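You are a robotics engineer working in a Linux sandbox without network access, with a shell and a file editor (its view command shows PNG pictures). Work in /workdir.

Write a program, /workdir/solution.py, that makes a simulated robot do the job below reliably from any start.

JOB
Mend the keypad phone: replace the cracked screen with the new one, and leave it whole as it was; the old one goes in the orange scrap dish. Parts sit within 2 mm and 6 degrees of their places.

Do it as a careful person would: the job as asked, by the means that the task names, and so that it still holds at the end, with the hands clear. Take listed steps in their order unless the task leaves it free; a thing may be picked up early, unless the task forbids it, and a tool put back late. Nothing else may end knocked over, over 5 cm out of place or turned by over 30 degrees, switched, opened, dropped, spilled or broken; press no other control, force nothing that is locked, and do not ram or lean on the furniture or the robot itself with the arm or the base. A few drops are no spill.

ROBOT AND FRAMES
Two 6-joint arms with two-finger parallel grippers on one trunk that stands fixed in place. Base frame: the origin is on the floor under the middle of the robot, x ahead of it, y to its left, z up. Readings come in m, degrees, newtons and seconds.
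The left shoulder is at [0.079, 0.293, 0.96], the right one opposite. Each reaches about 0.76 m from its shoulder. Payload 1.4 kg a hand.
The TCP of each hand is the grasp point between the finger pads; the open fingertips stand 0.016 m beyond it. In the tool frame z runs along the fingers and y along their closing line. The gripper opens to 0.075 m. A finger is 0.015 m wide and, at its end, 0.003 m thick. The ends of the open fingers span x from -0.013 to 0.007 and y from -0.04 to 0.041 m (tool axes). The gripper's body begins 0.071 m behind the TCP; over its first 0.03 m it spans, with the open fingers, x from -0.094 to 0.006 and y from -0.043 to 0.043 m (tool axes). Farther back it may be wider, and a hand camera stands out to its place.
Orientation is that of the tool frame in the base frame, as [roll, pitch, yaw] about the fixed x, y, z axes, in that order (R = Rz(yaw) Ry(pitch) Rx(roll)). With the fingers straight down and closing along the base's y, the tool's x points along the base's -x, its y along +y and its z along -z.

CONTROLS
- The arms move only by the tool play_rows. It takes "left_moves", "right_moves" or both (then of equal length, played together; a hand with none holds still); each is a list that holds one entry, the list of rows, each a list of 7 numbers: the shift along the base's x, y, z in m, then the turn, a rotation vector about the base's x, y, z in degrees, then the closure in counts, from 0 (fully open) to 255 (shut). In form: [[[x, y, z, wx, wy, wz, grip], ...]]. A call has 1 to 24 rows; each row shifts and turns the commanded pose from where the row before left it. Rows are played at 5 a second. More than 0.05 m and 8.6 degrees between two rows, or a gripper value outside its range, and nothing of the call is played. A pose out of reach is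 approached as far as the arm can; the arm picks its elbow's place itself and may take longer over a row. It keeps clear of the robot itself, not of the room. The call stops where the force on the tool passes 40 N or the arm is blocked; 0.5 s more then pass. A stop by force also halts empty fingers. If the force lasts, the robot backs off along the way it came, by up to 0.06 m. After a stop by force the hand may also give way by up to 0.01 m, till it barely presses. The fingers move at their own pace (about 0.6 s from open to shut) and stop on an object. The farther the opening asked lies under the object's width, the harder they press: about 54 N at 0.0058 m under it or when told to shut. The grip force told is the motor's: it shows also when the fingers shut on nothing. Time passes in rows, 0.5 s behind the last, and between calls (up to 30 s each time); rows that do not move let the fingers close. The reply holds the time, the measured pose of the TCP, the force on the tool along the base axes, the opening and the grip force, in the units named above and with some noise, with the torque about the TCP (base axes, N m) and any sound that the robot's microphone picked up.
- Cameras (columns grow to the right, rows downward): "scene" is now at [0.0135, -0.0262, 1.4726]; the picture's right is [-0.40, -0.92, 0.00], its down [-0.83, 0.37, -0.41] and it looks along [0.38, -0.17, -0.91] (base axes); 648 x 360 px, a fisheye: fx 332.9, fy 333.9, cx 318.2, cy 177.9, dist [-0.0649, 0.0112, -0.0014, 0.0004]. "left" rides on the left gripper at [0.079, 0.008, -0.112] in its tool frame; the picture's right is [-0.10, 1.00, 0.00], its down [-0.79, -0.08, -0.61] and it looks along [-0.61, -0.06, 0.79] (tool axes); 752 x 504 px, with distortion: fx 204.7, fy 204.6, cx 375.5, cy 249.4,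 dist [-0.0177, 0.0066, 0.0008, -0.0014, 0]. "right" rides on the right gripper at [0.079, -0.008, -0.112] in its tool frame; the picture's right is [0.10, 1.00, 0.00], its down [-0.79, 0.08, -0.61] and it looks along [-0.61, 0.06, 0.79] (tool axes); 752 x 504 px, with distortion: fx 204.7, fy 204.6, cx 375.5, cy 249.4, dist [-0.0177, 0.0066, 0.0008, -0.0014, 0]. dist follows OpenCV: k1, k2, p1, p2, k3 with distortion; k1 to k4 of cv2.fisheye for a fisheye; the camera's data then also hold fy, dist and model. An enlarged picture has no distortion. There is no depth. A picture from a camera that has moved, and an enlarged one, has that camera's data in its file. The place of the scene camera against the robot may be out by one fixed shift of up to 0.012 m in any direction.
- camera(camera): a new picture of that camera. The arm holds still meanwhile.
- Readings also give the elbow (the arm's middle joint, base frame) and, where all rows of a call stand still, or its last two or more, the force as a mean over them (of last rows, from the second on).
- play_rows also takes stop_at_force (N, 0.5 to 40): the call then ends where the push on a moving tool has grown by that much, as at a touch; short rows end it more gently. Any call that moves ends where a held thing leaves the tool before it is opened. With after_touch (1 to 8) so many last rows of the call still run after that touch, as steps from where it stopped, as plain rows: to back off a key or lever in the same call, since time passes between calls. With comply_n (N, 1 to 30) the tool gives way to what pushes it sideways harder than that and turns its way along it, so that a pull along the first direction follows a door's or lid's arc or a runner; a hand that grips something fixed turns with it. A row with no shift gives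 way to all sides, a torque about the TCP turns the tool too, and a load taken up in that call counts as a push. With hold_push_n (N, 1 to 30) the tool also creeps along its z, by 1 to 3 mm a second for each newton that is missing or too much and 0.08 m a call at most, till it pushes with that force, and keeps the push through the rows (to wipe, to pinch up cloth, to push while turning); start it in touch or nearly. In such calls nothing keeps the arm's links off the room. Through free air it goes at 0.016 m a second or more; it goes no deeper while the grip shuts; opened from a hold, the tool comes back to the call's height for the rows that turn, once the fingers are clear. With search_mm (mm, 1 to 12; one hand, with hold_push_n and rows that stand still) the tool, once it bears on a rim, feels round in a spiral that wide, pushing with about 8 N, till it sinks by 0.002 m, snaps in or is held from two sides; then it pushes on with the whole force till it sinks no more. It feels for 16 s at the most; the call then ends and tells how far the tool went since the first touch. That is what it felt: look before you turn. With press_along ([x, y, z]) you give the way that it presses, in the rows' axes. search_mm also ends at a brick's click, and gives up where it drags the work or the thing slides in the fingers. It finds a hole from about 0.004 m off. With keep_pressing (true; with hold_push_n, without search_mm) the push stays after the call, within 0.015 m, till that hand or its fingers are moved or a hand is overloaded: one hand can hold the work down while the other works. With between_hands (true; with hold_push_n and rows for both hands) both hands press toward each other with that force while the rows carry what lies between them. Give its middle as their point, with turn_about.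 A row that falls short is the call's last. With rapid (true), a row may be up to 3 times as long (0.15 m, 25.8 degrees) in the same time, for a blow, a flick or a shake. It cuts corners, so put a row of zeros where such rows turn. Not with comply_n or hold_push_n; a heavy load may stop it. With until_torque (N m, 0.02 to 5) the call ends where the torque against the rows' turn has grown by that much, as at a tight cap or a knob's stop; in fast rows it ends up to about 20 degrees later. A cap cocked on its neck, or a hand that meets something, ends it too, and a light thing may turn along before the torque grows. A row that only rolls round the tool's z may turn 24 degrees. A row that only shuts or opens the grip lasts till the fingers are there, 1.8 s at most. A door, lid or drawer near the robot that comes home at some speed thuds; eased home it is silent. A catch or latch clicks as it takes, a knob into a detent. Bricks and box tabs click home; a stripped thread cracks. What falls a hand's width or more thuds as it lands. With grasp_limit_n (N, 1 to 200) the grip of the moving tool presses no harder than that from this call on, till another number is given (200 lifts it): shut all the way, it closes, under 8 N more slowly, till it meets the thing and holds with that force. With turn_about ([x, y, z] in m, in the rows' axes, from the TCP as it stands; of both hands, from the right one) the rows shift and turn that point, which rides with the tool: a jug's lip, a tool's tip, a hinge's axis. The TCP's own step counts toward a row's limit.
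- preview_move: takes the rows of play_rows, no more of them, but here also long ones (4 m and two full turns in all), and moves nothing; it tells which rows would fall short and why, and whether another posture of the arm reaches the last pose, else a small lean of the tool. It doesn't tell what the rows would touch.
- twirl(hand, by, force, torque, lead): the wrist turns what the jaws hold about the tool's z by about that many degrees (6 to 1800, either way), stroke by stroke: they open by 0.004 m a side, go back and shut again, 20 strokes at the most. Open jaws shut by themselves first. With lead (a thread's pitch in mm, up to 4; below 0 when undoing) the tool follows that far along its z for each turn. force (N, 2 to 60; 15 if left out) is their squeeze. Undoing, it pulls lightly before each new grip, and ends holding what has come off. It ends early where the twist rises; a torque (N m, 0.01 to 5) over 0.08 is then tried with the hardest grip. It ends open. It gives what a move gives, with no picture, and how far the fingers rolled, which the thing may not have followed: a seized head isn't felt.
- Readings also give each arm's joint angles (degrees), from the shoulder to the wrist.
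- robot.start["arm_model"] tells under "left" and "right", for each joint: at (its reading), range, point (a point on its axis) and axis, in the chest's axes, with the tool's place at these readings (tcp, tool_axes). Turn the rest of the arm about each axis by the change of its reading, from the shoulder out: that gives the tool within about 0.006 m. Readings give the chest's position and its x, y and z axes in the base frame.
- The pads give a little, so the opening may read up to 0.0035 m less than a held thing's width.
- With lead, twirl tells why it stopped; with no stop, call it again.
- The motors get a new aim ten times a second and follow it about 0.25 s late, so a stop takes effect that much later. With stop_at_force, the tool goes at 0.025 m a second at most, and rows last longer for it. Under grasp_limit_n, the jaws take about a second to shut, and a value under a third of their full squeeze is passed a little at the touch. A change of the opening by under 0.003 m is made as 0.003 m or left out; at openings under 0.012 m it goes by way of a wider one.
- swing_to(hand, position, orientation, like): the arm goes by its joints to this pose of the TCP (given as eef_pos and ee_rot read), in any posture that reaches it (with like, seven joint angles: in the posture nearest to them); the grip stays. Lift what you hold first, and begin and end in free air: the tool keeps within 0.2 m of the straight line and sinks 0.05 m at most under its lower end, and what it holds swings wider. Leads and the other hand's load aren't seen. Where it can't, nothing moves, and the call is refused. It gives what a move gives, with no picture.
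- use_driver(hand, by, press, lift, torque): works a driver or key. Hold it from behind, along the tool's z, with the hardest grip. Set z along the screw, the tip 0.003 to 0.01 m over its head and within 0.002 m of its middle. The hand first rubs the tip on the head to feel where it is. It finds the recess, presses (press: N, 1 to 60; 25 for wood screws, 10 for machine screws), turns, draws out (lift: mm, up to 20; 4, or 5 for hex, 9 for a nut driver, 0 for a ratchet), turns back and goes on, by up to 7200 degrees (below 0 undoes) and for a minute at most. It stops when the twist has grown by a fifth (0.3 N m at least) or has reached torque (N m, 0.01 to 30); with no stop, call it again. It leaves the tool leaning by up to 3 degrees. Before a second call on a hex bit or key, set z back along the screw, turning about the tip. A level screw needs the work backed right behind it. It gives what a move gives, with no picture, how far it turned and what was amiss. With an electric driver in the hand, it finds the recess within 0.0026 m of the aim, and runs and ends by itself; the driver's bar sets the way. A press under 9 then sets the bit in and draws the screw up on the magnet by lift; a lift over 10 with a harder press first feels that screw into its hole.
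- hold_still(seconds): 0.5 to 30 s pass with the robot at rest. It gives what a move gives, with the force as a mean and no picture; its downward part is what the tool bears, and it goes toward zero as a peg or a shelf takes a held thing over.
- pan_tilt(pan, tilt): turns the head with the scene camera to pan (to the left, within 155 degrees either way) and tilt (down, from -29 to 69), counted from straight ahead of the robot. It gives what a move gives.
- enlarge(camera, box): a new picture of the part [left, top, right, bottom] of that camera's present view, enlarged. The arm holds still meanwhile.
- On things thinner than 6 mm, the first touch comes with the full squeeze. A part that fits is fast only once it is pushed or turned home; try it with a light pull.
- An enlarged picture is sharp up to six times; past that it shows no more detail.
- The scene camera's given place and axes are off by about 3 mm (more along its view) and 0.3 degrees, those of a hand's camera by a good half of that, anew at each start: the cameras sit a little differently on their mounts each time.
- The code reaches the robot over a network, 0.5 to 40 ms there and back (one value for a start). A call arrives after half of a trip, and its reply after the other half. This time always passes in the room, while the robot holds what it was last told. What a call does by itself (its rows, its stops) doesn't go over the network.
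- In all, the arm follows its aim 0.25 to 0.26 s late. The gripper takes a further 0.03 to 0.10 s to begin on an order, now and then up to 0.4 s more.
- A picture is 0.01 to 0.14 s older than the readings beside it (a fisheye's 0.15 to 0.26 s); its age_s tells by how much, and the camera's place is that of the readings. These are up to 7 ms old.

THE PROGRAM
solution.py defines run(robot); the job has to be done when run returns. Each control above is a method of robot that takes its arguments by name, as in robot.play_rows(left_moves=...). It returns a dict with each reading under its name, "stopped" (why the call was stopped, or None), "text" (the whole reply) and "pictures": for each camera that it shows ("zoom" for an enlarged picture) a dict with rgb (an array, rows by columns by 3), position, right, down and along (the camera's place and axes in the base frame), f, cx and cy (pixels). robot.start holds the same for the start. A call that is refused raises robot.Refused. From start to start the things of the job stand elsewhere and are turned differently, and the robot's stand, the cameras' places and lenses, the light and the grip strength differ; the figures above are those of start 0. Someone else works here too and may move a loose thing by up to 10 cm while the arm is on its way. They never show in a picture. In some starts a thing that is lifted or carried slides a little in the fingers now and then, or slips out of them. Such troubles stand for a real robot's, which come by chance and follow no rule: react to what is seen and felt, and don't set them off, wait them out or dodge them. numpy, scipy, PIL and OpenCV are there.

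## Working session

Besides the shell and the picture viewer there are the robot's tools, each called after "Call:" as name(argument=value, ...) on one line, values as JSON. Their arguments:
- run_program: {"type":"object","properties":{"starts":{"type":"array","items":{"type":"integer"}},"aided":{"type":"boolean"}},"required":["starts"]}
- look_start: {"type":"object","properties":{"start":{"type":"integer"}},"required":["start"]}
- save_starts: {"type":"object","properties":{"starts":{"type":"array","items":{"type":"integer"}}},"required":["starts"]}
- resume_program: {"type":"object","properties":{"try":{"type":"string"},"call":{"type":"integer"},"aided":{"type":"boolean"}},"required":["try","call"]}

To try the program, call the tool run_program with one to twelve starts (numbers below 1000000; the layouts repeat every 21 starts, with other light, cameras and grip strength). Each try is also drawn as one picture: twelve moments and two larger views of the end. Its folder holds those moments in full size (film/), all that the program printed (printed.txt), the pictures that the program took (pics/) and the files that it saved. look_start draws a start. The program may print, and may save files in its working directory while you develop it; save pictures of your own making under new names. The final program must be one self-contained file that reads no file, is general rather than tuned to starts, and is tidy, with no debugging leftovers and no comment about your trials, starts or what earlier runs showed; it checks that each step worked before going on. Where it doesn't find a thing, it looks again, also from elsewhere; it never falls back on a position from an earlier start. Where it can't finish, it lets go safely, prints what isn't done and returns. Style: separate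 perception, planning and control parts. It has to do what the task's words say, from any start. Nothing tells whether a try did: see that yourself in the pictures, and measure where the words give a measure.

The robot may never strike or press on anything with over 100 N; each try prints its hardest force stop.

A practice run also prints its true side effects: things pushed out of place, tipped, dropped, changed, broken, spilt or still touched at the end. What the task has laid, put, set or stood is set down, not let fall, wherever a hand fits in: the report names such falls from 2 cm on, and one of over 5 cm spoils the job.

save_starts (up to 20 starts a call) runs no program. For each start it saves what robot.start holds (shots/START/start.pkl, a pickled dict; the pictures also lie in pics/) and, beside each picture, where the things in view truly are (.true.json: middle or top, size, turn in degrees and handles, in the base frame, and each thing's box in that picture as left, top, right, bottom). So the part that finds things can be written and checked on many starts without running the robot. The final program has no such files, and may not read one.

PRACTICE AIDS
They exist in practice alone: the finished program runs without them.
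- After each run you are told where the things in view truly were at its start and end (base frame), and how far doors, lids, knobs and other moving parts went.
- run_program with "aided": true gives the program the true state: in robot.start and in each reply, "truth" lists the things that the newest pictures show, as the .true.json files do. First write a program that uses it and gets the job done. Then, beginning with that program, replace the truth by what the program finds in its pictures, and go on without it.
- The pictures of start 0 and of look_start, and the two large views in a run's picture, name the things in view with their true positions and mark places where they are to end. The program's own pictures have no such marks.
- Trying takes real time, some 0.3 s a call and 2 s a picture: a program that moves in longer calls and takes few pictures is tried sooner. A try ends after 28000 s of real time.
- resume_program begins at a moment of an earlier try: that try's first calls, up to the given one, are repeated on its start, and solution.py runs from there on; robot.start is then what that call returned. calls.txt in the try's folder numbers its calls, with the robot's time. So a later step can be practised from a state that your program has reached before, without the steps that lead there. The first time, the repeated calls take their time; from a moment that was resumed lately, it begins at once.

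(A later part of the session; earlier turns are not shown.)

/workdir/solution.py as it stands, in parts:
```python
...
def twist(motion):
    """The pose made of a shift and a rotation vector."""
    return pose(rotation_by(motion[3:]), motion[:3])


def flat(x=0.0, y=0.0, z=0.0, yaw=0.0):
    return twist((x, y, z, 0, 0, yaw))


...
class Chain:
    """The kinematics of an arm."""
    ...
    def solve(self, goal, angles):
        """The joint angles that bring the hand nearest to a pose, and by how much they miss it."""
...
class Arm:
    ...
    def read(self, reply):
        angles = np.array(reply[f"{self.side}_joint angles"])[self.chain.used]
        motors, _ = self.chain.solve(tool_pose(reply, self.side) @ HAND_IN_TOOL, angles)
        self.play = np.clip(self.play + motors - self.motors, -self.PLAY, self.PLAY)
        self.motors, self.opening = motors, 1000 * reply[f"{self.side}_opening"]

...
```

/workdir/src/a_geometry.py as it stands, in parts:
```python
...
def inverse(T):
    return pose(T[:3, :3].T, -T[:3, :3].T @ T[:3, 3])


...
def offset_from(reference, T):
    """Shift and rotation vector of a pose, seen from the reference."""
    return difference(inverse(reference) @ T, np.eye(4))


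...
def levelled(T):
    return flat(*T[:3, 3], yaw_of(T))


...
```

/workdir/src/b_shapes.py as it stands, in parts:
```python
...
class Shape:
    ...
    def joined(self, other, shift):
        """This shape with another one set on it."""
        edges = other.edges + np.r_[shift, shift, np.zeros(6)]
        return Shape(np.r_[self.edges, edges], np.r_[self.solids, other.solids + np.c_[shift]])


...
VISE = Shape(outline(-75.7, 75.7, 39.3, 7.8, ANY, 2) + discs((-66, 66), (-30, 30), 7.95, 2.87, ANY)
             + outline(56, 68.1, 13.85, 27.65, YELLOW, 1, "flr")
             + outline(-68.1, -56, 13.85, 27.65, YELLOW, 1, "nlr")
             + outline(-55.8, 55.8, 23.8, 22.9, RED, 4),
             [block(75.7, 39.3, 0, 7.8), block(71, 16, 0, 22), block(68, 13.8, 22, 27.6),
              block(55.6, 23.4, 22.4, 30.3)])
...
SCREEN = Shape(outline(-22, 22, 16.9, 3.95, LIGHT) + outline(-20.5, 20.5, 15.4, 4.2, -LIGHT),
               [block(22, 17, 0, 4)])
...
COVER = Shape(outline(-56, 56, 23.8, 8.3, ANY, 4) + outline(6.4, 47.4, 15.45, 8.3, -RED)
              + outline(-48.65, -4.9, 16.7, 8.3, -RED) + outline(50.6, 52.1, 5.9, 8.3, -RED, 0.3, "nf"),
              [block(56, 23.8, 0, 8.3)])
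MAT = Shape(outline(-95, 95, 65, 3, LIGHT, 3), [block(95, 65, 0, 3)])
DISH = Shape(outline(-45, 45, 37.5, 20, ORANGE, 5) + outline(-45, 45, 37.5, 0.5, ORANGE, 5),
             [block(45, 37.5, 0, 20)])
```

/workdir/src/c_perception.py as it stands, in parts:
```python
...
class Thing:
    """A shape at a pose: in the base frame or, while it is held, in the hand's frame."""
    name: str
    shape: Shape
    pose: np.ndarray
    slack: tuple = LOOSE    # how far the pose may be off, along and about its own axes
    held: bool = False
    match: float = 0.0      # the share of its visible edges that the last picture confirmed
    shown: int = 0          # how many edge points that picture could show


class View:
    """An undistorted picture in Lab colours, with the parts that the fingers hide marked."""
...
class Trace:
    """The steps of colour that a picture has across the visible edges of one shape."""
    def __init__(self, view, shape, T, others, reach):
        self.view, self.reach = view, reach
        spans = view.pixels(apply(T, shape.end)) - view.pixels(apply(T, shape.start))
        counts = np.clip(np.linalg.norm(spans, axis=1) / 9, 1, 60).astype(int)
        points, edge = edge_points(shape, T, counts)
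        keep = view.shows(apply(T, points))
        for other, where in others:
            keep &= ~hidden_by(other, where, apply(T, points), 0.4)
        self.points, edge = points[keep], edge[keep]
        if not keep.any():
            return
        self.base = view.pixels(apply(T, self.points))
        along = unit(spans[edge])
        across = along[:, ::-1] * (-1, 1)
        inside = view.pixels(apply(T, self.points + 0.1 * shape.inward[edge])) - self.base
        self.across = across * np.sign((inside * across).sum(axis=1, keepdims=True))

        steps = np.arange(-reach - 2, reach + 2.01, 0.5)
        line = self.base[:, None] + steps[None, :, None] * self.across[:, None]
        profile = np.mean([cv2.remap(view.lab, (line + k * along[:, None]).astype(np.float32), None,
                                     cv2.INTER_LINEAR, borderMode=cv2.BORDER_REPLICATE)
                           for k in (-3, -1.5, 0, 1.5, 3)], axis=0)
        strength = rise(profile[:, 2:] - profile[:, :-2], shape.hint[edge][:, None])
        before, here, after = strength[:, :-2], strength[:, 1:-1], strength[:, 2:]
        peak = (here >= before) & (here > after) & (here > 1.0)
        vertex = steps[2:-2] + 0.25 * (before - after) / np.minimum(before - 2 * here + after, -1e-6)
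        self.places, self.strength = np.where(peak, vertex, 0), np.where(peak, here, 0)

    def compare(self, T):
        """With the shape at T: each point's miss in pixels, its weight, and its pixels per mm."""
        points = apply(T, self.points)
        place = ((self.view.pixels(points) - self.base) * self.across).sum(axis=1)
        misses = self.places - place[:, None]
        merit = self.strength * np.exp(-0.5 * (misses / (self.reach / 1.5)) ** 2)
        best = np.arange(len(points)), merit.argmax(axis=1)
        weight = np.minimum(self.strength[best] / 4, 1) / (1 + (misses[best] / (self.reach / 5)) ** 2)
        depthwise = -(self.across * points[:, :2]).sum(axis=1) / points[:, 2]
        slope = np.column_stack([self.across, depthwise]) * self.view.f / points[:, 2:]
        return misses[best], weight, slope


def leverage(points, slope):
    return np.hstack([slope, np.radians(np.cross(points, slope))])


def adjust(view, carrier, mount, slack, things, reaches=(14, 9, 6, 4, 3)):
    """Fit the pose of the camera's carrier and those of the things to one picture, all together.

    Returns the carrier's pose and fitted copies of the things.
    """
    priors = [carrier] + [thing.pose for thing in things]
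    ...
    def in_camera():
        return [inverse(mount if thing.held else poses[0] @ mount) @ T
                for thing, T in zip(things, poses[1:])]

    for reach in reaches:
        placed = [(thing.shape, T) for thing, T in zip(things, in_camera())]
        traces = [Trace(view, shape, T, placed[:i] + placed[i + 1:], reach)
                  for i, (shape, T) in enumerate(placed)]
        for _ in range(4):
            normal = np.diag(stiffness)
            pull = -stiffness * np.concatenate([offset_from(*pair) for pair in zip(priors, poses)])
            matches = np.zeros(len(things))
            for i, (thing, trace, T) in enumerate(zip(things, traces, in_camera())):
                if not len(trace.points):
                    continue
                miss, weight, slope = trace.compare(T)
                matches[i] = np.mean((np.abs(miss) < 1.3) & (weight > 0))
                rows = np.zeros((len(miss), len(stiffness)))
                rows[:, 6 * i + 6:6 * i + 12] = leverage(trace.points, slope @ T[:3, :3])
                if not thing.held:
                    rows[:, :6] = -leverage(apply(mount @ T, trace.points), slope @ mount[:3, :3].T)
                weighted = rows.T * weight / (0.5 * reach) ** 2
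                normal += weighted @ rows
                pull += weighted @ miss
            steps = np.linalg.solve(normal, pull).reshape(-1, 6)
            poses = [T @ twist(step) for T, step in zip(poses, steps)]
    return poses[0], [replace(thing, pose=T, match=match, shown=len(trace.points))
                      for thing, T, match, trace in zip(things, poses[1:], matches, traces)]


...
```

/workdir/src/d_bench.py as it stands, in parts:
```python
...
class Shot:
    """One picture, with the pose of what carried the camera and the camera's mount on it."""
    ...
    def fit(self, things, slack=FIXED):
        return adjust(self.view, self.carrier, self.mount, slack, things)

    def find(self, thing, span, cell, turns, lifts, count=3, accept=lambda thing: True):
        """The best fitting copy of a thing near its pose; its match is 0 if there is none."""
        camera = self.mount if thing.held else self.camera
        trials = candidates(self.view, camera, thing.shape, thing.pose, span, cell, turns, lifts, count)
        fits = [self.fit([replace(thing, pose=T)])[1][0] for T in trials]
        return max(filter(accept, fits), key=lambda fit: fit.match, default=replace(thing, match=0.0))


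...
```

Call:
run_program(starts=[0,1,3,4,5,6,7,8], aided=true)

```text
start 0: the program ran to its end; ended at 17 s after 20 calls; force stops 0; side effects: none; picture: runs/018_start0/film.png
truly, at the start (base frame, m): new screen middle [0.539, 0.177, 0.766], turned -92.0 degrees; keypad middle [0.488, 0.1, 0.786], turned -90.0 degrees; front cover middle [0.515, 0.1, 0.784], turned -90.0 degrees; cracked screen middle [0.542, 0.1, 0.783], turned -90.0 degrees; orange scrap dish top [0.515, -0.026, 0.754], turned -92.0 degrees; scrap dish middle [0.515, -0.026, 0.76], turned -92.0 degrees; screen rest middle [0.483, 0.213, 0.757], turned -92.0 degrees
truly, at the end (base frame, m): new screen middle [0.539, 0.177, 0.766], turned -92.0 degrees; keypad middle [0.488, 0.1, 0.786], turned -90.0 degrees; screen frame middle [0.515, 0.1, 0.783], turned -90.0 degrees; front cover middle [0.515, 0.1, 0.784], turned -90.0 degrees; cracked screen middle [0.542, 0.1, 0.783], turned -90.0 degrees; orange scrap dish top [0.515, -0.026, 0.754], turned -92.0 degrees; screen rest middle [0.483, 0.213, 0.757], turned -92.0 degrees; kitchen scale tare button middle [0.634, 0.165, 0.769], slid to -0.0 (shut 0.0, open 0.002); kitchen scale middle [0.72, 0.22, 0.759], turned -90.0 degrees; scrap dish middle [0.515, -0.026, 0.76], turned -92.0 degrees; good parts tub middle [0.91, 0.25, 0.77], turned -90.0 degrees; scrap parts tub middle [0.91, 0.125, 0.77], turned -90.0 degrees
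truly, parts that move: kitchen scale tare button slides from 0 (shut) to 2 (open) mm: -0 at the start, -0 to -0 on the way, -0 at the end
[[ 0.21 -0.07 -0.69 -0.    0.13  0.08]
 [ 0.27  0.35  0.1   0.12  0.25  0.15]] 1.01994098

start 1: the program ran to its end; ended at 16 s after 21 calls; force stops 0; side effects: none; picture: runs/018_start1/film.png
truly, at the start (base frame, m): new screen middle [0.445, 0.225, 0.766], turned -76.0 degrees; keypad middle [0.388, 0.1, 0.786], turned -90.0 degrees; front cover middle [0.415, 0.1, 0.784], turned -90.0 degrees; cracked screen middle [0.442, 0.1, 0.783], turned -90.0 degrees; orange scrap dish top [0.376, 0.002, 0.754], turned -88.0 degrees; scrap dish middle [0.376, 0.002, 0.76], turned -88.0 degrees; screen rest middle [0.38, 0.244, 0.757], turned -76.0 degrees; kitchen scale tare button middle [0.534, 0.165, 0.769], slid to -0.0 (shut 0.0, open 0.002); kitchen scale middle [0.62, 0.22, 0.759], turned -90.0 degrees
truly, at the end (base frame, m): new screen middle [0.445, 0.225, 0.766], turned -76.0 degrees; keypad middle [0.388, 0.1, 0.786], turned -90.0 degrees; screen frame middle [0.415, 0.1, 0.783], turned -90.0 degrees; front cover middle [0.415, 0.1, 0.784], turned -90.0 degrees; cracked screen middle [0.442, 0.1, 0.783], turned -90.0 degrees; orange scrap dish top [0.376, 0.002, 0.754], turned -88.0 degrees; screen rest middle [0.38, 0.244, 0.757], turned -76.0 degrees; kitchen scale tare button middle [0.534, 0.165, 0.769], slid to -0.0 (shut 0.0, open 0.002); scrap dish middle [0.376, 0.002, 0.76], turned -88.0 degrees; kitchen scale middle [0.62, 0.22, 0.759], turned -90.0 degrees; good parts tub middle [0.81, 0.25, 0.77], turned -90.0 degrees
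truly, parts that move: kitchen scale tare button slides from 0 (shut) to 2 (open) mm: -0 at the start, -0 to -0 on the way, -0 at the end
[[-0.01  0.1  -0.27  0.1  -0.08 -0.16]
 [ 0.27  0.35  0.16  0.16  0.27  0.11]] 1.226402226

start 3: the program ran to its end; ended at 17 s after 20 calls; force stops 0; side effects: none; picture: runs/018_start3/film.png
truly, at the start (base frame, m): new screen middle [0.504, 0.27, 0.766], turned -89.0 degrees; keypad middle [0.438, 0.15, 0.786], turned -90.0 degrees; front cover middle [0.465, 0.15, 0.784], turned -90.0 degrees; cracked screen middle [0.492, 0.15, 0.783], turned -90.0 degrees; orange scrap dish top [0.458, 0.046, 0.754], turned -86.0 degrees; screen rest middle [0.445, 0.303, 0.757], turned -89.0 degrees; scrap dish middle [0.458, 0.046, 0.76], turned -86.0 degrees; kitchen scale tare button middle [0.584, 0.215, 0.769], slid to -0.0 (shut 0.0, open 0.002); kitchen scale middle [0.67, 0.27, 0.759], turned -90.0 degrees
truly, at the end (base frame, m): new screen middle [0.504, 0.27, 0.766], turned -89.0 degrees; keypad middle [0.438, 0.15, 0.786], turned -90.0 degrees; screen frame middle [0.465, 0.15, 0.783], turned -90.0 degrees; front cover middle [0.465, 0.15, 0.784], turned -90.0 degrees; cracked screen middle [0.492, 0.15, 0.783], turned -90.0 degrees; orange scrap dish top [0.458, 0.046, 0.754], turned -86.0 degrees; screen rest middle [0.445, 0.303, 0.757], turned -89.0 degrees; kitchen scale tare button middle [0.584, 0.215, 0.769], slid to -0.0 (shut 0.0, open 0.002); kitchen scale middle [0.67, 0.27, 0.759], turned -90.0 degrees; scrap dish middle [0.458, 0.046, 0.76], turned -86.0 degrees; good parts tub middle [0.86, 0.3, 0.77], turned -90.0 degrees; scrap parts tub middle [0.86, 0.175, 0.77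], turned -90.0 degrees
truly, parts that move: kitchen scale tare button slides from 0 (shut) to 2 (open) mm: -0 at the start, -0 to -0 on the way, -0 at the end
[[-0.05 -0.14  0.07 -0.2   0.07  0.1 ]
 [ 0.26  0.32  0.15  0.16  0.27  0.12]] 0.956825516

start 4: the program ran to its end; ended at 17 s after 20 calls; force stops 0; side effects: none; picture: runs/018_start4/film.png
truly, at the start (base frame, m): new screen middle [0.55, 0.28, 0.766], turned -89.0 degrees; keypad middle [0.488, 0.15, 0.786], turned -90.0 degrees; front cover middle [0.515, 0.15, 0.784], turned -90.0 degrees; cracked screen middle [0.542, 0.15, 0.783], turned -90.0 degrees; orange scrap dish top [0.544, 0.027, 0.754], turned -61.0 degrees; screen rest middle [0.491, 0.313, 0.757], turned -89.0 degrees; scrap dish middle [0.544, 0.027, 0.76], turned -61.0 degrees; kitchen scale tare button middle [0.634, 0.215, 0.769], slid to -0.0 (shut 0.0, open 0.002)
truly, at the end (base frame, m): new screen middle [0.55, 0.28, 0.766], turned -89.0 degrees; keypad middle [0.488, 0.15, 0.786], turned -90.0 degrees; screen frame middle [0.515, 0.15, 0.783], turned -90.0 degrees; front cover middle [0.515, 0.15, 0.784], turned -90.0 degrees; cracked screen middle [0.542, 0.15, 0.783], turned -90.0 degrees; orange scrap dish top [0.544, 0.027, 0.754], turned -61.0 degrees; screen rest middle [0.491, 0.313, 0.757], turned -89.0 degrees; kitchen scale tare button middle [0.634, 0.215, 0.769], slid to -0.0 (shut 0.0, open 0.002); kitchen scale middle [0.72, 0.27, 0.759], turned -90.0 degrees; scrap dish middle [0.544, 0.027, 0.76], turned -61.0 degrees; good parts tub middle [0.91, 0.3, 0.77], turned -90.0 degrees
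truly, parts that move: kitchen scale tare button slides from 0 (shut) to 2 (open) mm: -0 at the start, -0 to -0 on the way, -0 at the end
[[-0.01 -0.03 -0.12  0.18  0.01 -0.15]
 [ 0.26  0.35  0.17  0.15  0.25  0.13]] 0.957143267

start 5: the program crashed; ended at 11 s after 13 calls; force stops 0; side effects: none; picture: runs/018_start5/film.png
truly, at the start (base frame, m): new screen middle [0.521, 0.183, 0.766], turned -91.0 degrees; keypad middle [0.488, 0.05, 0.786], turned -90.0 degrees; front cover middle [0.515, 0.05, 0.784], turned -90.0 degrees; cracked screen middle [0.542, 0.05, 0.783], turned -90.0 degrees; orange scrap dish top [0.466, -0.103, 0.754], turned -69.0 degrees; screen rest middle [0.464, 0.218, 0.757], turned -91.0 degrees; scrap dish middle [0.466, -0.103, 0.76], turned -69.0 degrees; kitchen scale tare button middle [0.634, 0.115, 0.769], slid to -0.0 (shut 0.0, open 0.002); kitchen scale middle [0.72, 0.17, 0.759], turned -90.0 degrees
truly, at the end (base frame, m): new screen middle [0.521, 0.183, 0.766], turned -91.0 degrees; keypad middle [0.488, 0.05, 0.786], turned -90.0 degrees; screen frame middle [0.515, 0.05, 0.783], turned -90.0 degrees; front cover middle [0.515, 0.05, 0.784], turned -90.0 degrees; cracked screen middle [0.542, 0.05, 0.783], turned -90.0 degrees; orange scrap dish top [0.466, -0.103, 0.754], turned -69.0 degrees; kitchen scale tare button middle [0.634, 0.115, 0.769], slid to -0.0 (shut 0.0, open 0.002); screen rest middle [0.464, 0.218, 0.757], turned -91.0 degrees; scrap dish middle [0.466, -0.103, 0.76], turned -69.0 degrees; kitchen scale middle [0.72, 0.17, 0.759], turned -90.0 degrees; glue cap middle [0.804, -0.125, 0.763], turned -122.0 degrees; glue tube middle [0.853, -0.148, 0.763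], turned -123.0 degrees; precision screwdriver middle [0.741, -0.267, 0.758], turned -57.0 degrees; silicone work mat middle [0.778, -0.252, 0.751], turned -90.0 degrees; good parts tub middle [0.91, 0.2, 0.77], turned -90.0 degrees
truly, parts that move: kitchen scale tare button slides from 0 (shut) to 2 (open) mm: -0 at the start, -0 to -0 on the way, -0 at the end
Traceback (most recent call last):
  File "solution.py", line 671, in run
    L.move(M @ twist((-10, 0, 70, 0, -4, 0)), 200)
    ~~~~~~^^^^^^^^^^^^^^^^^^^^^^^^^^^^^^^^^^^^^^^^
  File "solution.py", line 605, in move
    self.glide(lambda share: np.array([np.interp(share, shares, joint) for joint in knots.T]),
    ~~~~~~~~~~^^^^^^^^^^^^^^^^^^^^^^^^^^^^^^^^^^^^^^^^^^^^^^^^^^^^^^^^^^^^^^^^^^^^^^^^^^^^^^^^
  File "solution.py", line 593, in glide
    self.play_aims([aim(1 - (1 - t) ** 3 * (1 + 3 * t)) for t in times])
    ~~~~~~~~~~~~~~^^^^^^^^^^^^^^^^^^^^^^^^^^^^^^^^^^^^^^^^^^^^^^^^^^^^^^
  File "solution.py", line 577, in play_aims
    reply = self.robot.play_rows(**{f"{self.side}_moves": [rows[first:first + 24]]}, **options)
Refused: row 1 steps farther than a row can; nothing moved

start 6: the program ran to its end; ended at 17 s after 21 calls; force stops 0; side effects: none; picture: runs/018_start6/film.png
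truly, at the start (base frame, m): new screen middle [0.524, 0.233, 0.766], turned -95.0 degrees; keypad middle [0.488, 0.15, 0.786], turned -90.0 degrees; front cover middle [0.515, 0.15, 0.784], turned -90.0 degrees; cracked screen middle [0.542, 0.15, 0.783], turned -90.0 degrees; orange scrap dish top [0.496, -0.05, 0.754], turned -54.0 degrees; screen rest middle [0.469, 0.272, 0.757], turned -95.0 degrees; scrap dish middle [0.496, -0.05, 0.76], turned -54.0 degrees; kitchen scale tare button middle [0.634, 0.215, 0.769], slid to -0.0 (shut 0.0, open 0.002)
truly, at the end (base frame, m): new screen middle [0.524, 0.233, 0.766], turned -95.0 degrees; keypad middle [0.488, 0.15, 0.786], turned -90.0 degrees; screen frame middle [0.515, 0.15, 0.783], turned -90.0 degrees; front cover middle [0.515, 0.15, 0.784], turned -90.0 degrees; cracked screen middle [0.542, 0.15, 0.783], turned -90.0 degrees; orange scrap dish top [0.496, -0.05, 0.754], turned -54.0 degrees; screen rest middle [0.469, 0.272, 0.757], turned -95.0 degrees; kitchen scale tare button middle [0.634, 0.215, 0.769], slid to -0.0 (shut 0.0, open 0.002); kitchen scale middle [0.72, 0.27, 0.759], turned -90.0 degrees; scrap dish middle [0.496, -0.05, 0.76], turned -54.0 degrees
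truly, parts that move: kitchen scale tare button slides from 0 (shut) to 2 (open) mm: -0 at the start, -0 to -0 on the way, -0 at the end
[[-0.07 -0.04  0.06 -0.1  -0.16 -0.31]
 [ 0.29  0.3   0.14  0.15  0.27  0.15]] 1.014916983

start 7: the program ran to its end; ended at 17 s after 20 calls; force stops 0; side effects: none; picture: runs/018_start7/film.png
truly, at the start (base frame, m): new screen middle [0.576, 0.24, 0.766], turned -103.0 degrees; keypad middle [0.538, 0.15, 0.786], turned -90.0 degrees; front cover middle [0.565, 0.15, 0.784], turned -90.0 degrees; cracked screen middle [0.592, 0.15, 0.783], turned -90.0 degrees; orange scrap dish top [0.467, 0.035, 0.754], turned -87.0 degrees; scrap dish middle [0.467, 0.035, 0.76], turned -87.0 degrees; screen rest middle [0.527, 0.286, 0.757], turned -103.0 degrees; kitchen scale tare button middle [0.684, 0.215, 0.769], slid to -0.0 (shut 0.0, open 0.002)
truly, at the end (base frame, m): new screen middle [0.576, 0.24, 0.766], turned -103.0 degrees; keypad middle [0.538, 0.15, 0.786], turned -90.0 degrees; screen frame middle [0.565, 0.15, 0.783], turned -90.0 degrees; front cover middle [0.565, 0.15, 0.784], turned -90.0 degrees; cracked screen middle [0.592, 0.15, 0.783], turned -90.0 degrees; orange scrap dish top [0.467, 0.035, 0.754], turned -87.0 degrees; screen rest middle [0.527, 0.286, 0.757], turned -103.0 degrees; kitchen scale tare button middle [0.684, 0.215, 0.769], slid to -0.0 (shut 0.0, open 0.002); kitchen scale middle [0.77, 0.27, 0.759], turned -90.0 degrees; scrap dish middle [0.467, 0.035, 0.76], turned -87.0 degrees; good parts tub middle [0.96, 0.3, 0.77], turned -90.0 degrees
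truly, parts that move: kitchen scale tare button slides from 0 (shut) to 2 (open) mm: -0 at the start, -0 to -0 on the way, -0 at the end
[[-0.03 -0.59  1.61 -1.45  0.06 -0.17]
 [ 0.28  0.22  0.1   0.14  0.25  0.14]] 0.986389656

start 8: the program ran to its end; ended at 16 s after 21 calls; force stops 0; side effects: none; picture: runs/018_start8/film.png
truly, at the start (base frame, m): new screen middle [0.439, 0.196, 0.766], turned -100.0 degrees; keypad middle [0.388, 0.1, 0.786], turned -90.0 degrees; front cover middle [0.415, 0.1, 0.784], turned -90.0 degrees; cracked screen middle [0.442, 0.1, 0.783], turned -90.0 degrees; orange scrap dish top [0.34, -0.001, 0.754], turned -105.0 degrees; scrap dish middle [0.34, -0.001, 0.76], turned -105.0 degrees; screen rest middle [0.387, 0.239, 0.757], turned -100.0 degrees; kitchen scale tare button middle [0.534, 0.165, 0.769], slid to -0.0 (shut 0.0, open 0.002); kitchen scale middle [0.62, 0.22, 0.759], turned -90.0 degrees
truly, at the end (base frame, m): new screen middle [0.439, 0.196, 0.766], turned -100.0 degrees; keypad middle [0.388, 0.1, 0.786], turned -90.0 degrees; screen frame middle [0.415, 0.1, 0.783], turned -90.0 degrees; front cover middle [0.415, 0.1, 0.784], turned -90.0 degrees; cracked screen middle [0.442, 0.1, 0.783], turned -90.0 degrees; orange scrap dish top [0.34, -0.001, 0.754], turned -105.0 degrees; screen rest middle [0.387, 0.239, 0.757], turned -100.0 degrees; kitchen scale tare button middle [0.534, 0.165, 0.769], slid to -0.0 (shut 0.0, open 0.002); kitchen scale middle [0.62, 0.22, 0.759], turned -90.0 degrees; scrap dish middle [0.34, -0.001, 0.76], turned -105.0 degrees; good parts tub middle [0.81, 0.25, 0.77], turned -90.0 degrees
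truly, parts that move: kitchen scale tare button slides from 0 (shut) to 2 (open) mm: -0 at the start, -0 to -0 on the way, -0 at the end
[[-0.06 -0.17  0.19 -0.22 -0.05 -0.06]
 [ 0.26  0.34  0.16  0.18  0.25  0.12]] 0.933658625
```

```bash
ls /workdir/runs
```

```text
002_start1
003_start0
004_start2
005_start2
006_start2
007_start2
008_start2
009_start2
010_start2
011_start2
012_start2
013_start2
014_start2
015_start2
016_start2
017_start2
018_start0
018_start1
018_start3
018_start4
018_start5
018_start6
018_start7
018_start8
```

```bash
cd /workdir; cut -c1-400 runs/018_start5/calls.txt; cut -c1-300 runs/018_start7/calls.txt; python - <<'EOF'
import sys,pickle
exec(open('solution.py').read())
for s,W,lean in ((5,flat(515,50,750),11.3),(7,flat(565,150,750),12)):
    st=pickle.load(open(f'shots/{s}/start.pkl','rb')); c=Chain(st,'left')
    for z in (100,70,35): print(s,z,c.solve(W@twist((0,0,z,0,-lean,0)),c.zero))
EOF
```

```text
1 2.4 s play_rows
2 4.9 s play_rows
3 6.2 s pan_tilt
4 6.2 s camera
5 6.2 s enlarge
6 6.4 s camera
7 6.4 s enlarge
8 6.4 s enlarge
9 6.5 s enlarge
10 11.1 s play_rows
11 11.1 s enlarge
12 11.1 s enlarge
1 1.8 s play_rows
2 4.7 s play_rows
3 6.0 s pan_tilt
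4 6.0 s camera
5 6.0 s enlarge
6 6.2 s camera
7 6.2 s enlarge
8 6.2 s enlarge
9 10.6 s play_rows
10 10.6 s enlarge
11 10.7 s enlarge
12 12.7 s play_rows
13 13.7 s play_rows
14 13.7 s enlarge
15 14.6 s play_rows
16 14.6 s enlarge
17 15.6 s play_rows
18 15.6 s enlarge
19 16.5 s play_rows
20 16.5 s enlarge
5 100 (array([28.09, 73.08, 13.76, 82.61, 95.3 , 27.64]), np.float64(2.0433809101788394))
5 70 (array([28.09, 69.16, 28.54, 72.32, 95.3 , 27.64]), np.float64(0.0014943137701431126))
5 35 (array([28.09, 68.46, 37.89, 63.67, 95.3 , 27.64]), np.float64(0.00342655906877747))
7 100 (array([16.2 , 69.5 , 21.29, 76.92, 93.32, 15.88]), np.float64(6.148405049217472))
7 70 (array([16.21, 76.4 , 13.89, 78.14, 93.33, 15.89]), np.float64(0.09023017506704667))
7 35 (array([16.21, 71.15, 32.48, 64.83, 93.33, 15.89]), np.float64(0.001367143434742357))
```

```bash
cd /workdir; python - <<'EOF'
import sys,pickle,json
exec(open('solution.py').read())
for s in range(20):
    st=pickle.load(open(f'shots/{s}/start.pkl','rb')); c=Chain(st,'left')
    T={}
    for cam in('scene','left','right'):
        for t in json.load(open(f'shots/{s}/pics/000_{cam}.true.json'))['things']: T[t['name']]=t
    P=np.array(T['front cover']['centre'])*1000 if 'front cover' in T else None
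    if P is None: print(s,'?'); continue
    out=[]
    for x,z in((-4,50),(23,45)):
        out.append([int(c.solve(flat(P[0]+x,P[1],750+z)@twist((0,0,0,0,-l,0)),c.zero)[0][2]) for l in (4,10,16,22,28,34)])
    print(s,P[:2],out)
EOF
```

```text
0 [515. 100.] [[28, 52, 66, 77, 87, 95], [17, 30, 53, 67, 78, 88]]
1 [415. 100.] [[83, 92, 99, 107, 114, 120], [74, 83, 92, 100, 108, 114]]
2 [415.   0.] [[59, 69, 78, 86, 93, 100], [45, 59, 70, 79, 87, 94]]
3 [465. 150.] [[73, 83, 92, 100, 108, 116], [61, 73, 83, 93, 101, 109]]
4 [515. 150.] [[46, 62, 74, 85, 94, 102], [13, 47, 63, 75, 86, 95]]
5 [515.  50.] [[3, 32, 53, 66, 77, 86], [2, 5, 34, 54, 67, 78]]
6 [515. 150.] [[46, 62, 74, 85, 94, 102], [13, 47, 63, 75, 86, 95]]
7 [565. 150.] [[23, 13, 49, 65, 77, 87], [24, 21, 19, 50, 66, 77]]
8 [415. 100.] [[83, 92, 99, 107, 114, 120], [74, 83, 92, 100, 108, 114]]
9 [515.  50.] [[18, 32, 53, 66, 77, 86], [27, 20, 34, 54, 67, 78]]
10 [465.   0.] [[18, 47, 61, 71, 80, 88], [22, 21, 48, 62, 72, 82]]
11 [515.  50.] [[3, 32, 53, 66, 77, 86], [2, 4, 34, 54, 67, 78]]
12 [415. 100.] [[83, 92, 99, 107, 114, 120], [74, 83, 92, 100, 108, 114]]
13 [515. 100.] [[28, 52, 66, 77, 87, 95], [8, 29, 53, 67, 78, 88]]
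14 [465.  50.] [[50, 64, 75, 84, 92, 100], [29, 51, 65, 75, 85, 93]]
15 [465.   0.] [[18, 47, 61, 71, 80, 88], [9, 21, 48, 62, 72, 82]]
16 [515.  50.] [[4, 32, 53, 66, 77, 86], [2, 5, 34, 54, 67, 78]]
17 [465.   0.] [[17, 47, 60, 71, 80, 88], [3, 21, 48, 62, 72, 81]]
18 [515. 100.] [[28, 52, 66, 77, 87, 95], [3, 29, 53, 67, 78, 88]]
19 [415. -50.] [[34, 51, 62, 71, 79, 86], [23, 35, 52, 63, 73, 81]]
```

```bash
cd /workdir; cat > dev/dv.py <<'EOF'
import pickle,glob,time,sys
for f in sorted(glob.glob('/workdir/src/*.py')): exec(compile(open(f).read(),f,'exec'))
exec(open('/workdir/dev/draw.py').read())
def load(run):
    D=pickle.load(open(f'/workdir/runs/{run}/shots.pkl','rb')); out=[]
    for s in D['shots']:
        v=View.__new__(View); v.lab=s['lab'].astype(np.float32); v.f=s['f']; v.centre=s['centre']; v.clear=s['clear']
        out.append(Shot(v,s['carrier'],s['mount'])); out[-1].opening=s['opening']
    return D['truth'],out
def montage(ims,cols,out='/tmp/m.png',W=2000):
    h=max(i.shape[0] for i in ims); w=max(i.shape[1] for i in ims); rows=-(-len(ims)//cols)
    M=np.zeros((h*rows,w*cols,3),np.uint8)
    for k,i in enumerate(ims): M[k//cols*h:k//cols*h+i.shape[0],k%cols*w:k%cols*w+i.shape[1]]=i
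    if M.shape[1]>W: M=cv2.resize(M,None,fx=W/M.shape[1],fy=W/M.shape[1],interpolation=cv2.INTER_AREA)
    cv2.imwrite(out,M[:,:,::-1])
EOF
cat > dev/draw.py <<'EOF'

np.set_printoptions(precision=2, suppress=True, linewidth=200)
def draw(shot, things=(), carrier=None, text=''):
    v = shot.view
    im = (np.clip(cv2.cvtColor(v.lab, cv2.COLOR_Lab2RGB), 0, 1) * 255).astype(np.uint8)
    cs, _ = cv2.findContours(v.clear, cv2.RETR_LIST, cv2.CHAIN_APPROX_SIMPLE); cv2.drawContours(im, cs, -1, (160, 160, 0), 1)
    carrier = shot.carrier if carrier is None else carrier
    placed = [(t.shape, inverse(shot.mount if t.held else carrier @ shot.mount) @ t.pose) for t in things]
    for i, (shape, T) in enumerate(placed):
        tr = Trace(v, shape, T, placed[:i] + placed[i + 1:], 3)
        if not len(tr.points): continue
        miss, w, _ = tr.compare(T)
        for (x, y), m, ww in zip(tr.base, miss, w):
            cv2.circle(im, (int(x * 16), int(y * 16)), 20, (0, 255, 255) if abs(m) < 1.3 and ww > 0 else (255, 0, 255), -1, cv2.LINE_AA, 4)
    cv2.putText(im, text + ' ' + ' '.join('%s %.2f' % (t.name[:6], t.match) for t in things), (5, 18), 0, .55, (0, 255, 0), 1, cv2.LINE_AA)
    return im
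EOF
cat > dev/t15.py <<'EOF'
exec(open('/workdir/dev/dv.py').read())
ims=[]
for s in (0,7):
    t,S=load(f'018_start{s}'); print([x.view.lab.shape for x in S])
    ims+=[draw(x) for x in (S[0],S[-6],S[-5],S[-4],S[-2],S[-1])]
montage(ims,4)
EOF
python dev/t15.py
```

```text
[(648, 648, 3), (648, 648, 3), (648, 648, 3), (503, 752, 3), (503, 752, 3), (503, 752, 3), (503, 752, 3), (503, 752, 3), (503, 752, 3)]
[(648, 648, 3), (648, 648, 3), (648, 648, 3), (503, 752, 3), (503, 752, 3), (503, 752, 3), (503, 752, 3), (503, 752, 3), (503, 752, 3)]
```

View /tmp/m.png

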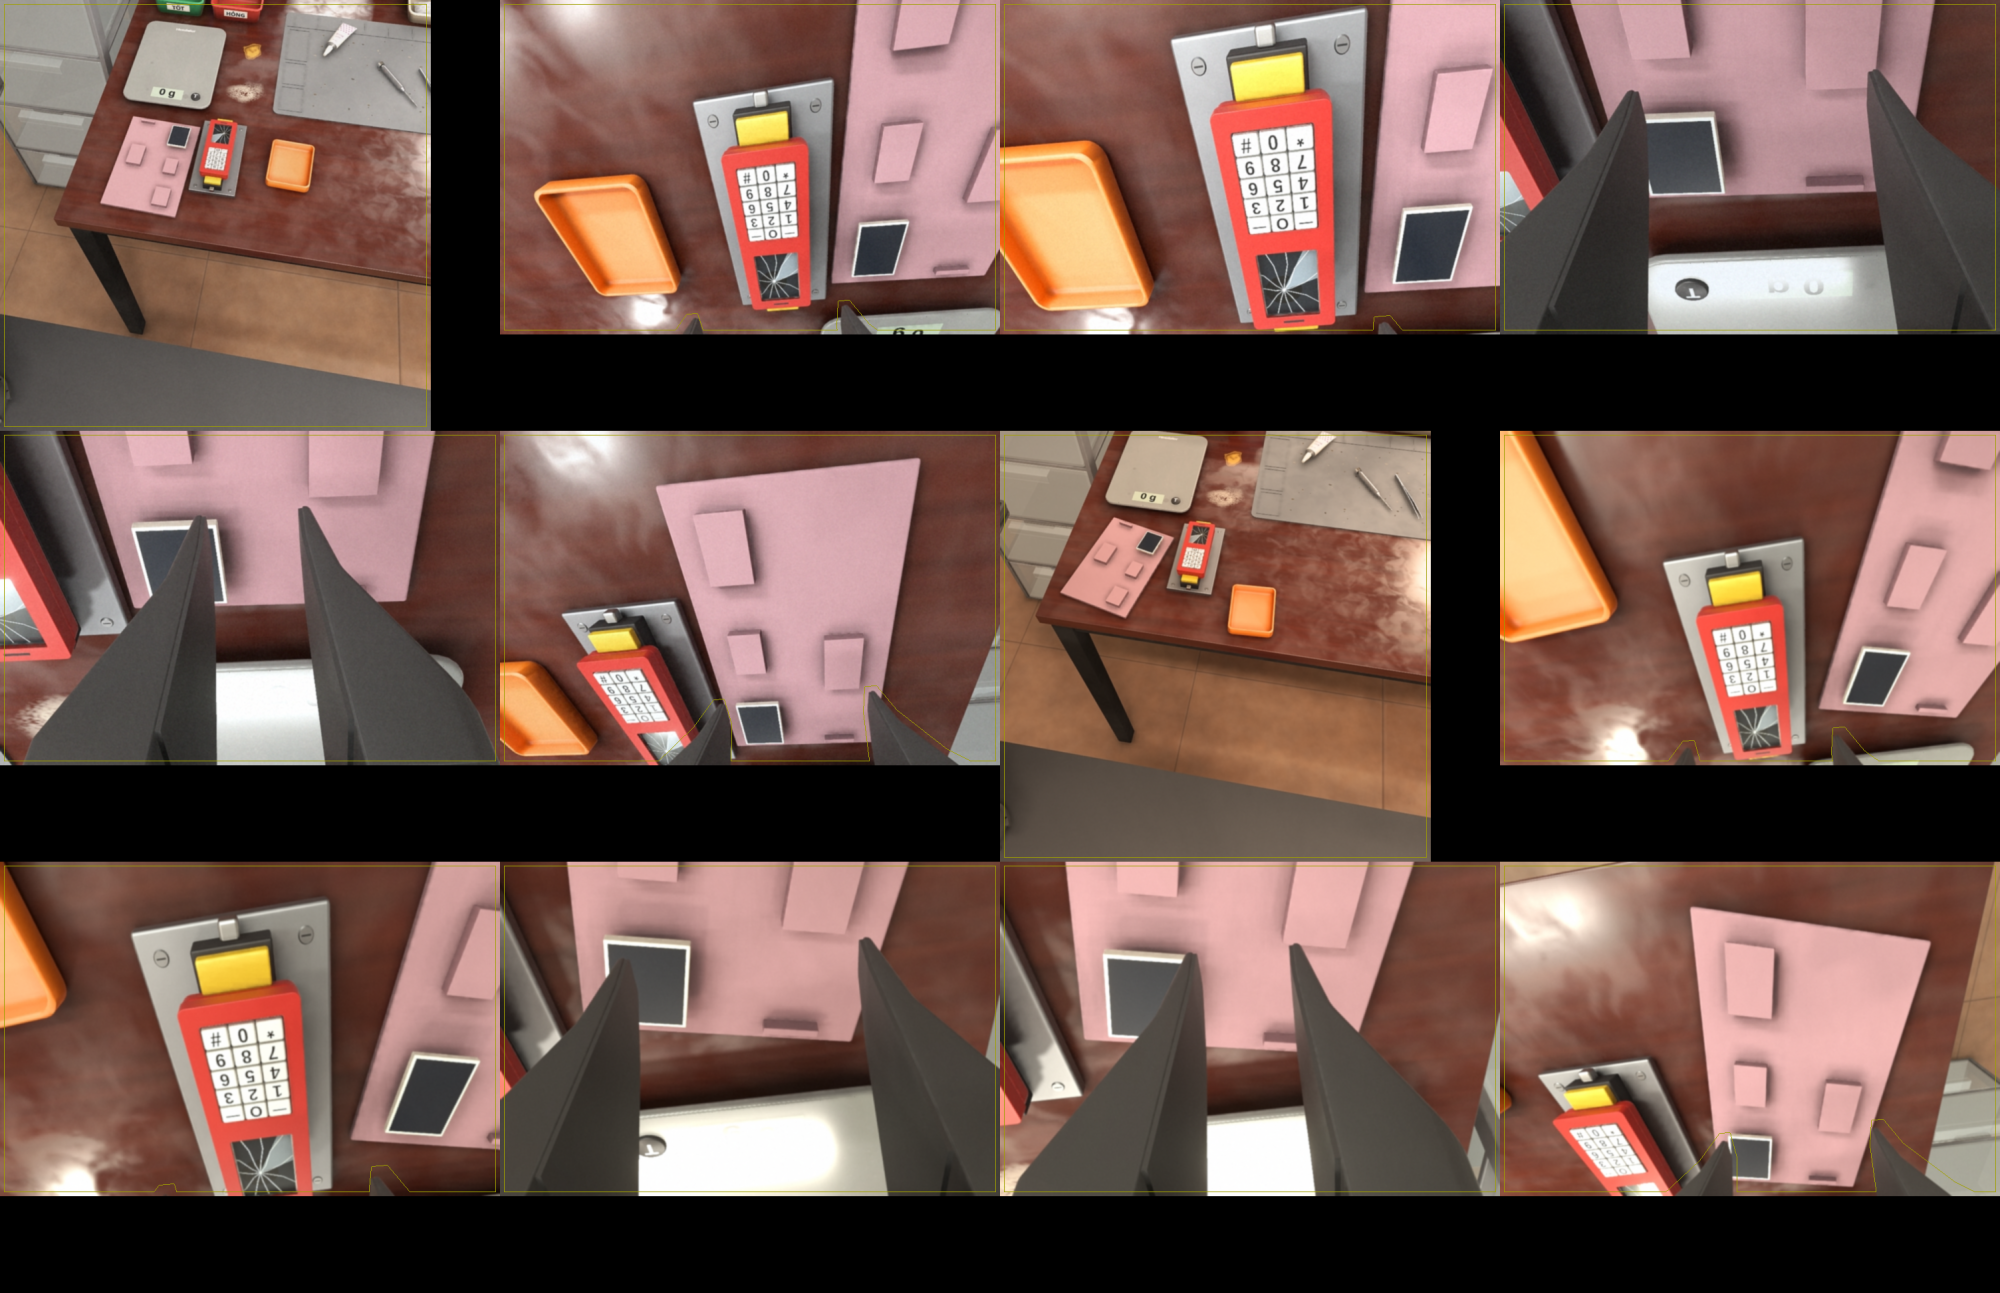

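```bash
cd /workdir; python - <<'EOF'
import re
s=open('src/c_perception.py').read()
s=s.replace('''        self.points, edge = points[keep], edge[keep]
        if not keep.any():
''','''        self.points, edge = points[keep], edge[keep]
        self.crosswise = np.abs(shape.inward[edge, 0]) > 0.5
        if not keep.any():
''')
s=s.replace('''        return misses[best], weight, slope

''','''        return misses[best], weight, slope

    def match(self, T):
        """The share of the points that lie on an edge; lengthwise and crosswise edges count alike."""
        if not len(self.points):
            return 0.0
        miss, weight, _ = self.compare(T)
        hit = (np.abs(miss) < 1.3) & (weight > 0)
        shares = [(hit[group].sum() + 0.5) / (group.sum() + 2) for group in (self.crosswise, ~self.crosswise)]
        return float(np.sqrt(np.prod(shares)))

''')
s=s.replace('''            matches = np.zeros(len(things))
''','').replace('''                matches[i] = np.mean((np.abs(miss) < 1.3) & (weight > 0))
''','')
s=s.replace('''    return poses[0], [replace(thing, pose=T, match=match, shown=len(trace.points))
                      for thing, T, match, trace in zip(things, poses[1:], matches, traces)]''','''    return poses[0], [replace(thing, pose=T, match=trace.match(seen))
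                      for thing, T, seen, trace in zip(things, poses[1:], in_camera(), traces)]''')
s=s.replace('''    shown: int = 0          # how many edge points that picture could show
''','')
open('src/c_perception.py','w').write(s)
EOF
cat > dev/t15.py <<'EOF'
exec(open('/workdir/dev/dv.py').read())
PHONE=VISE.joined(COVER,(0,0,30.3))
ims=[]
for s in (0,1,3,4,6,7,8):
    t,S=load(f'018_start{s}'); t0=time.process_time()
    ph=S[0].find(Thing('phone',PHONE,flat(480,50,750),(9,9,30,.3,.3,9)),280,2,range(-12,13,4),range(-100,101,25),3)
    print(s,'wide',ph.match,offset_from(flat(*np.array(t['front cover']['centre'][:2])*1000,750),ph.pose),time.process_time()-t0); t0=time.process_time()
    ph=S[1].find(ph,10,1,(0,),(-10,0,10),1)
    print('  fine',ph.match,offset_from(flat(*np.array(t['front cover']['centre'][:2])*1000,750),ph.pose),time.process_time()-t0)
    W=levelled(ph.pose); out=[ph]
    for name,shape,turns,lifts in (('screen rest',MAT,range(-30,31,3),(0,)),('scrap dish',DISH,range(-90,90,6),(0,)),('new screen',SCREEN,range(-90,90,9),(14,))):
        t0=time.process_time()
        th=S[0].find(Thing(name,shape,W,(9,9,1,.5,.5,9)),270,2 if shape is not SCREEN else 1.5,turns,lifts,3); out.append(th)
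        tr=np.array(t[name]['centre'][:2])*1000-np.array(t['front cover']['centre'][:2])*1000 if name in t else 0
        print('  ',name,round(th.match,2),offset_from(W,th.pose),tr,t[name]['yaw']+90 if name in t else 0,round(time.process_time()-t0,1))
    if s in(0,7): ims+=[draw(S[0],out),draw(S[1],out),draw(S[2],[S[2].fit([out[1]])[1][0]])]
    h=S[-6]; t0=time.process_time()
    p2=h.find(replace(ph,pose=W,slack=(9,9,9,6,6,6)),40,1.5,(-8,-4,0,4,8),(-16,-8,0,8,16),3)
    print('   hand',p2.match,offset_from(W,p2.pose),time.process_time()-t0)
montage(ims,3)
EOF
python dev/t15.py
```

```text
Traceback (most recent call last):
  File "/workdir/dev/t15.py", line 2, in <module>
    PHONE=VISE.joined(COVER,(0,0,30.3))
  File "/workdir/src/b_shapes.py", line 24, in joined
    return Shape(np.r_[self.edges, edges], np.r_[self.solids, other.solids + np.c_[shift]])
                                                              ~~~~~~~~~~~~~^~~~~~~~~~~~~~
ValueError: operands could not be broadcast together with shapes (1,3,2) (1,3) 
```

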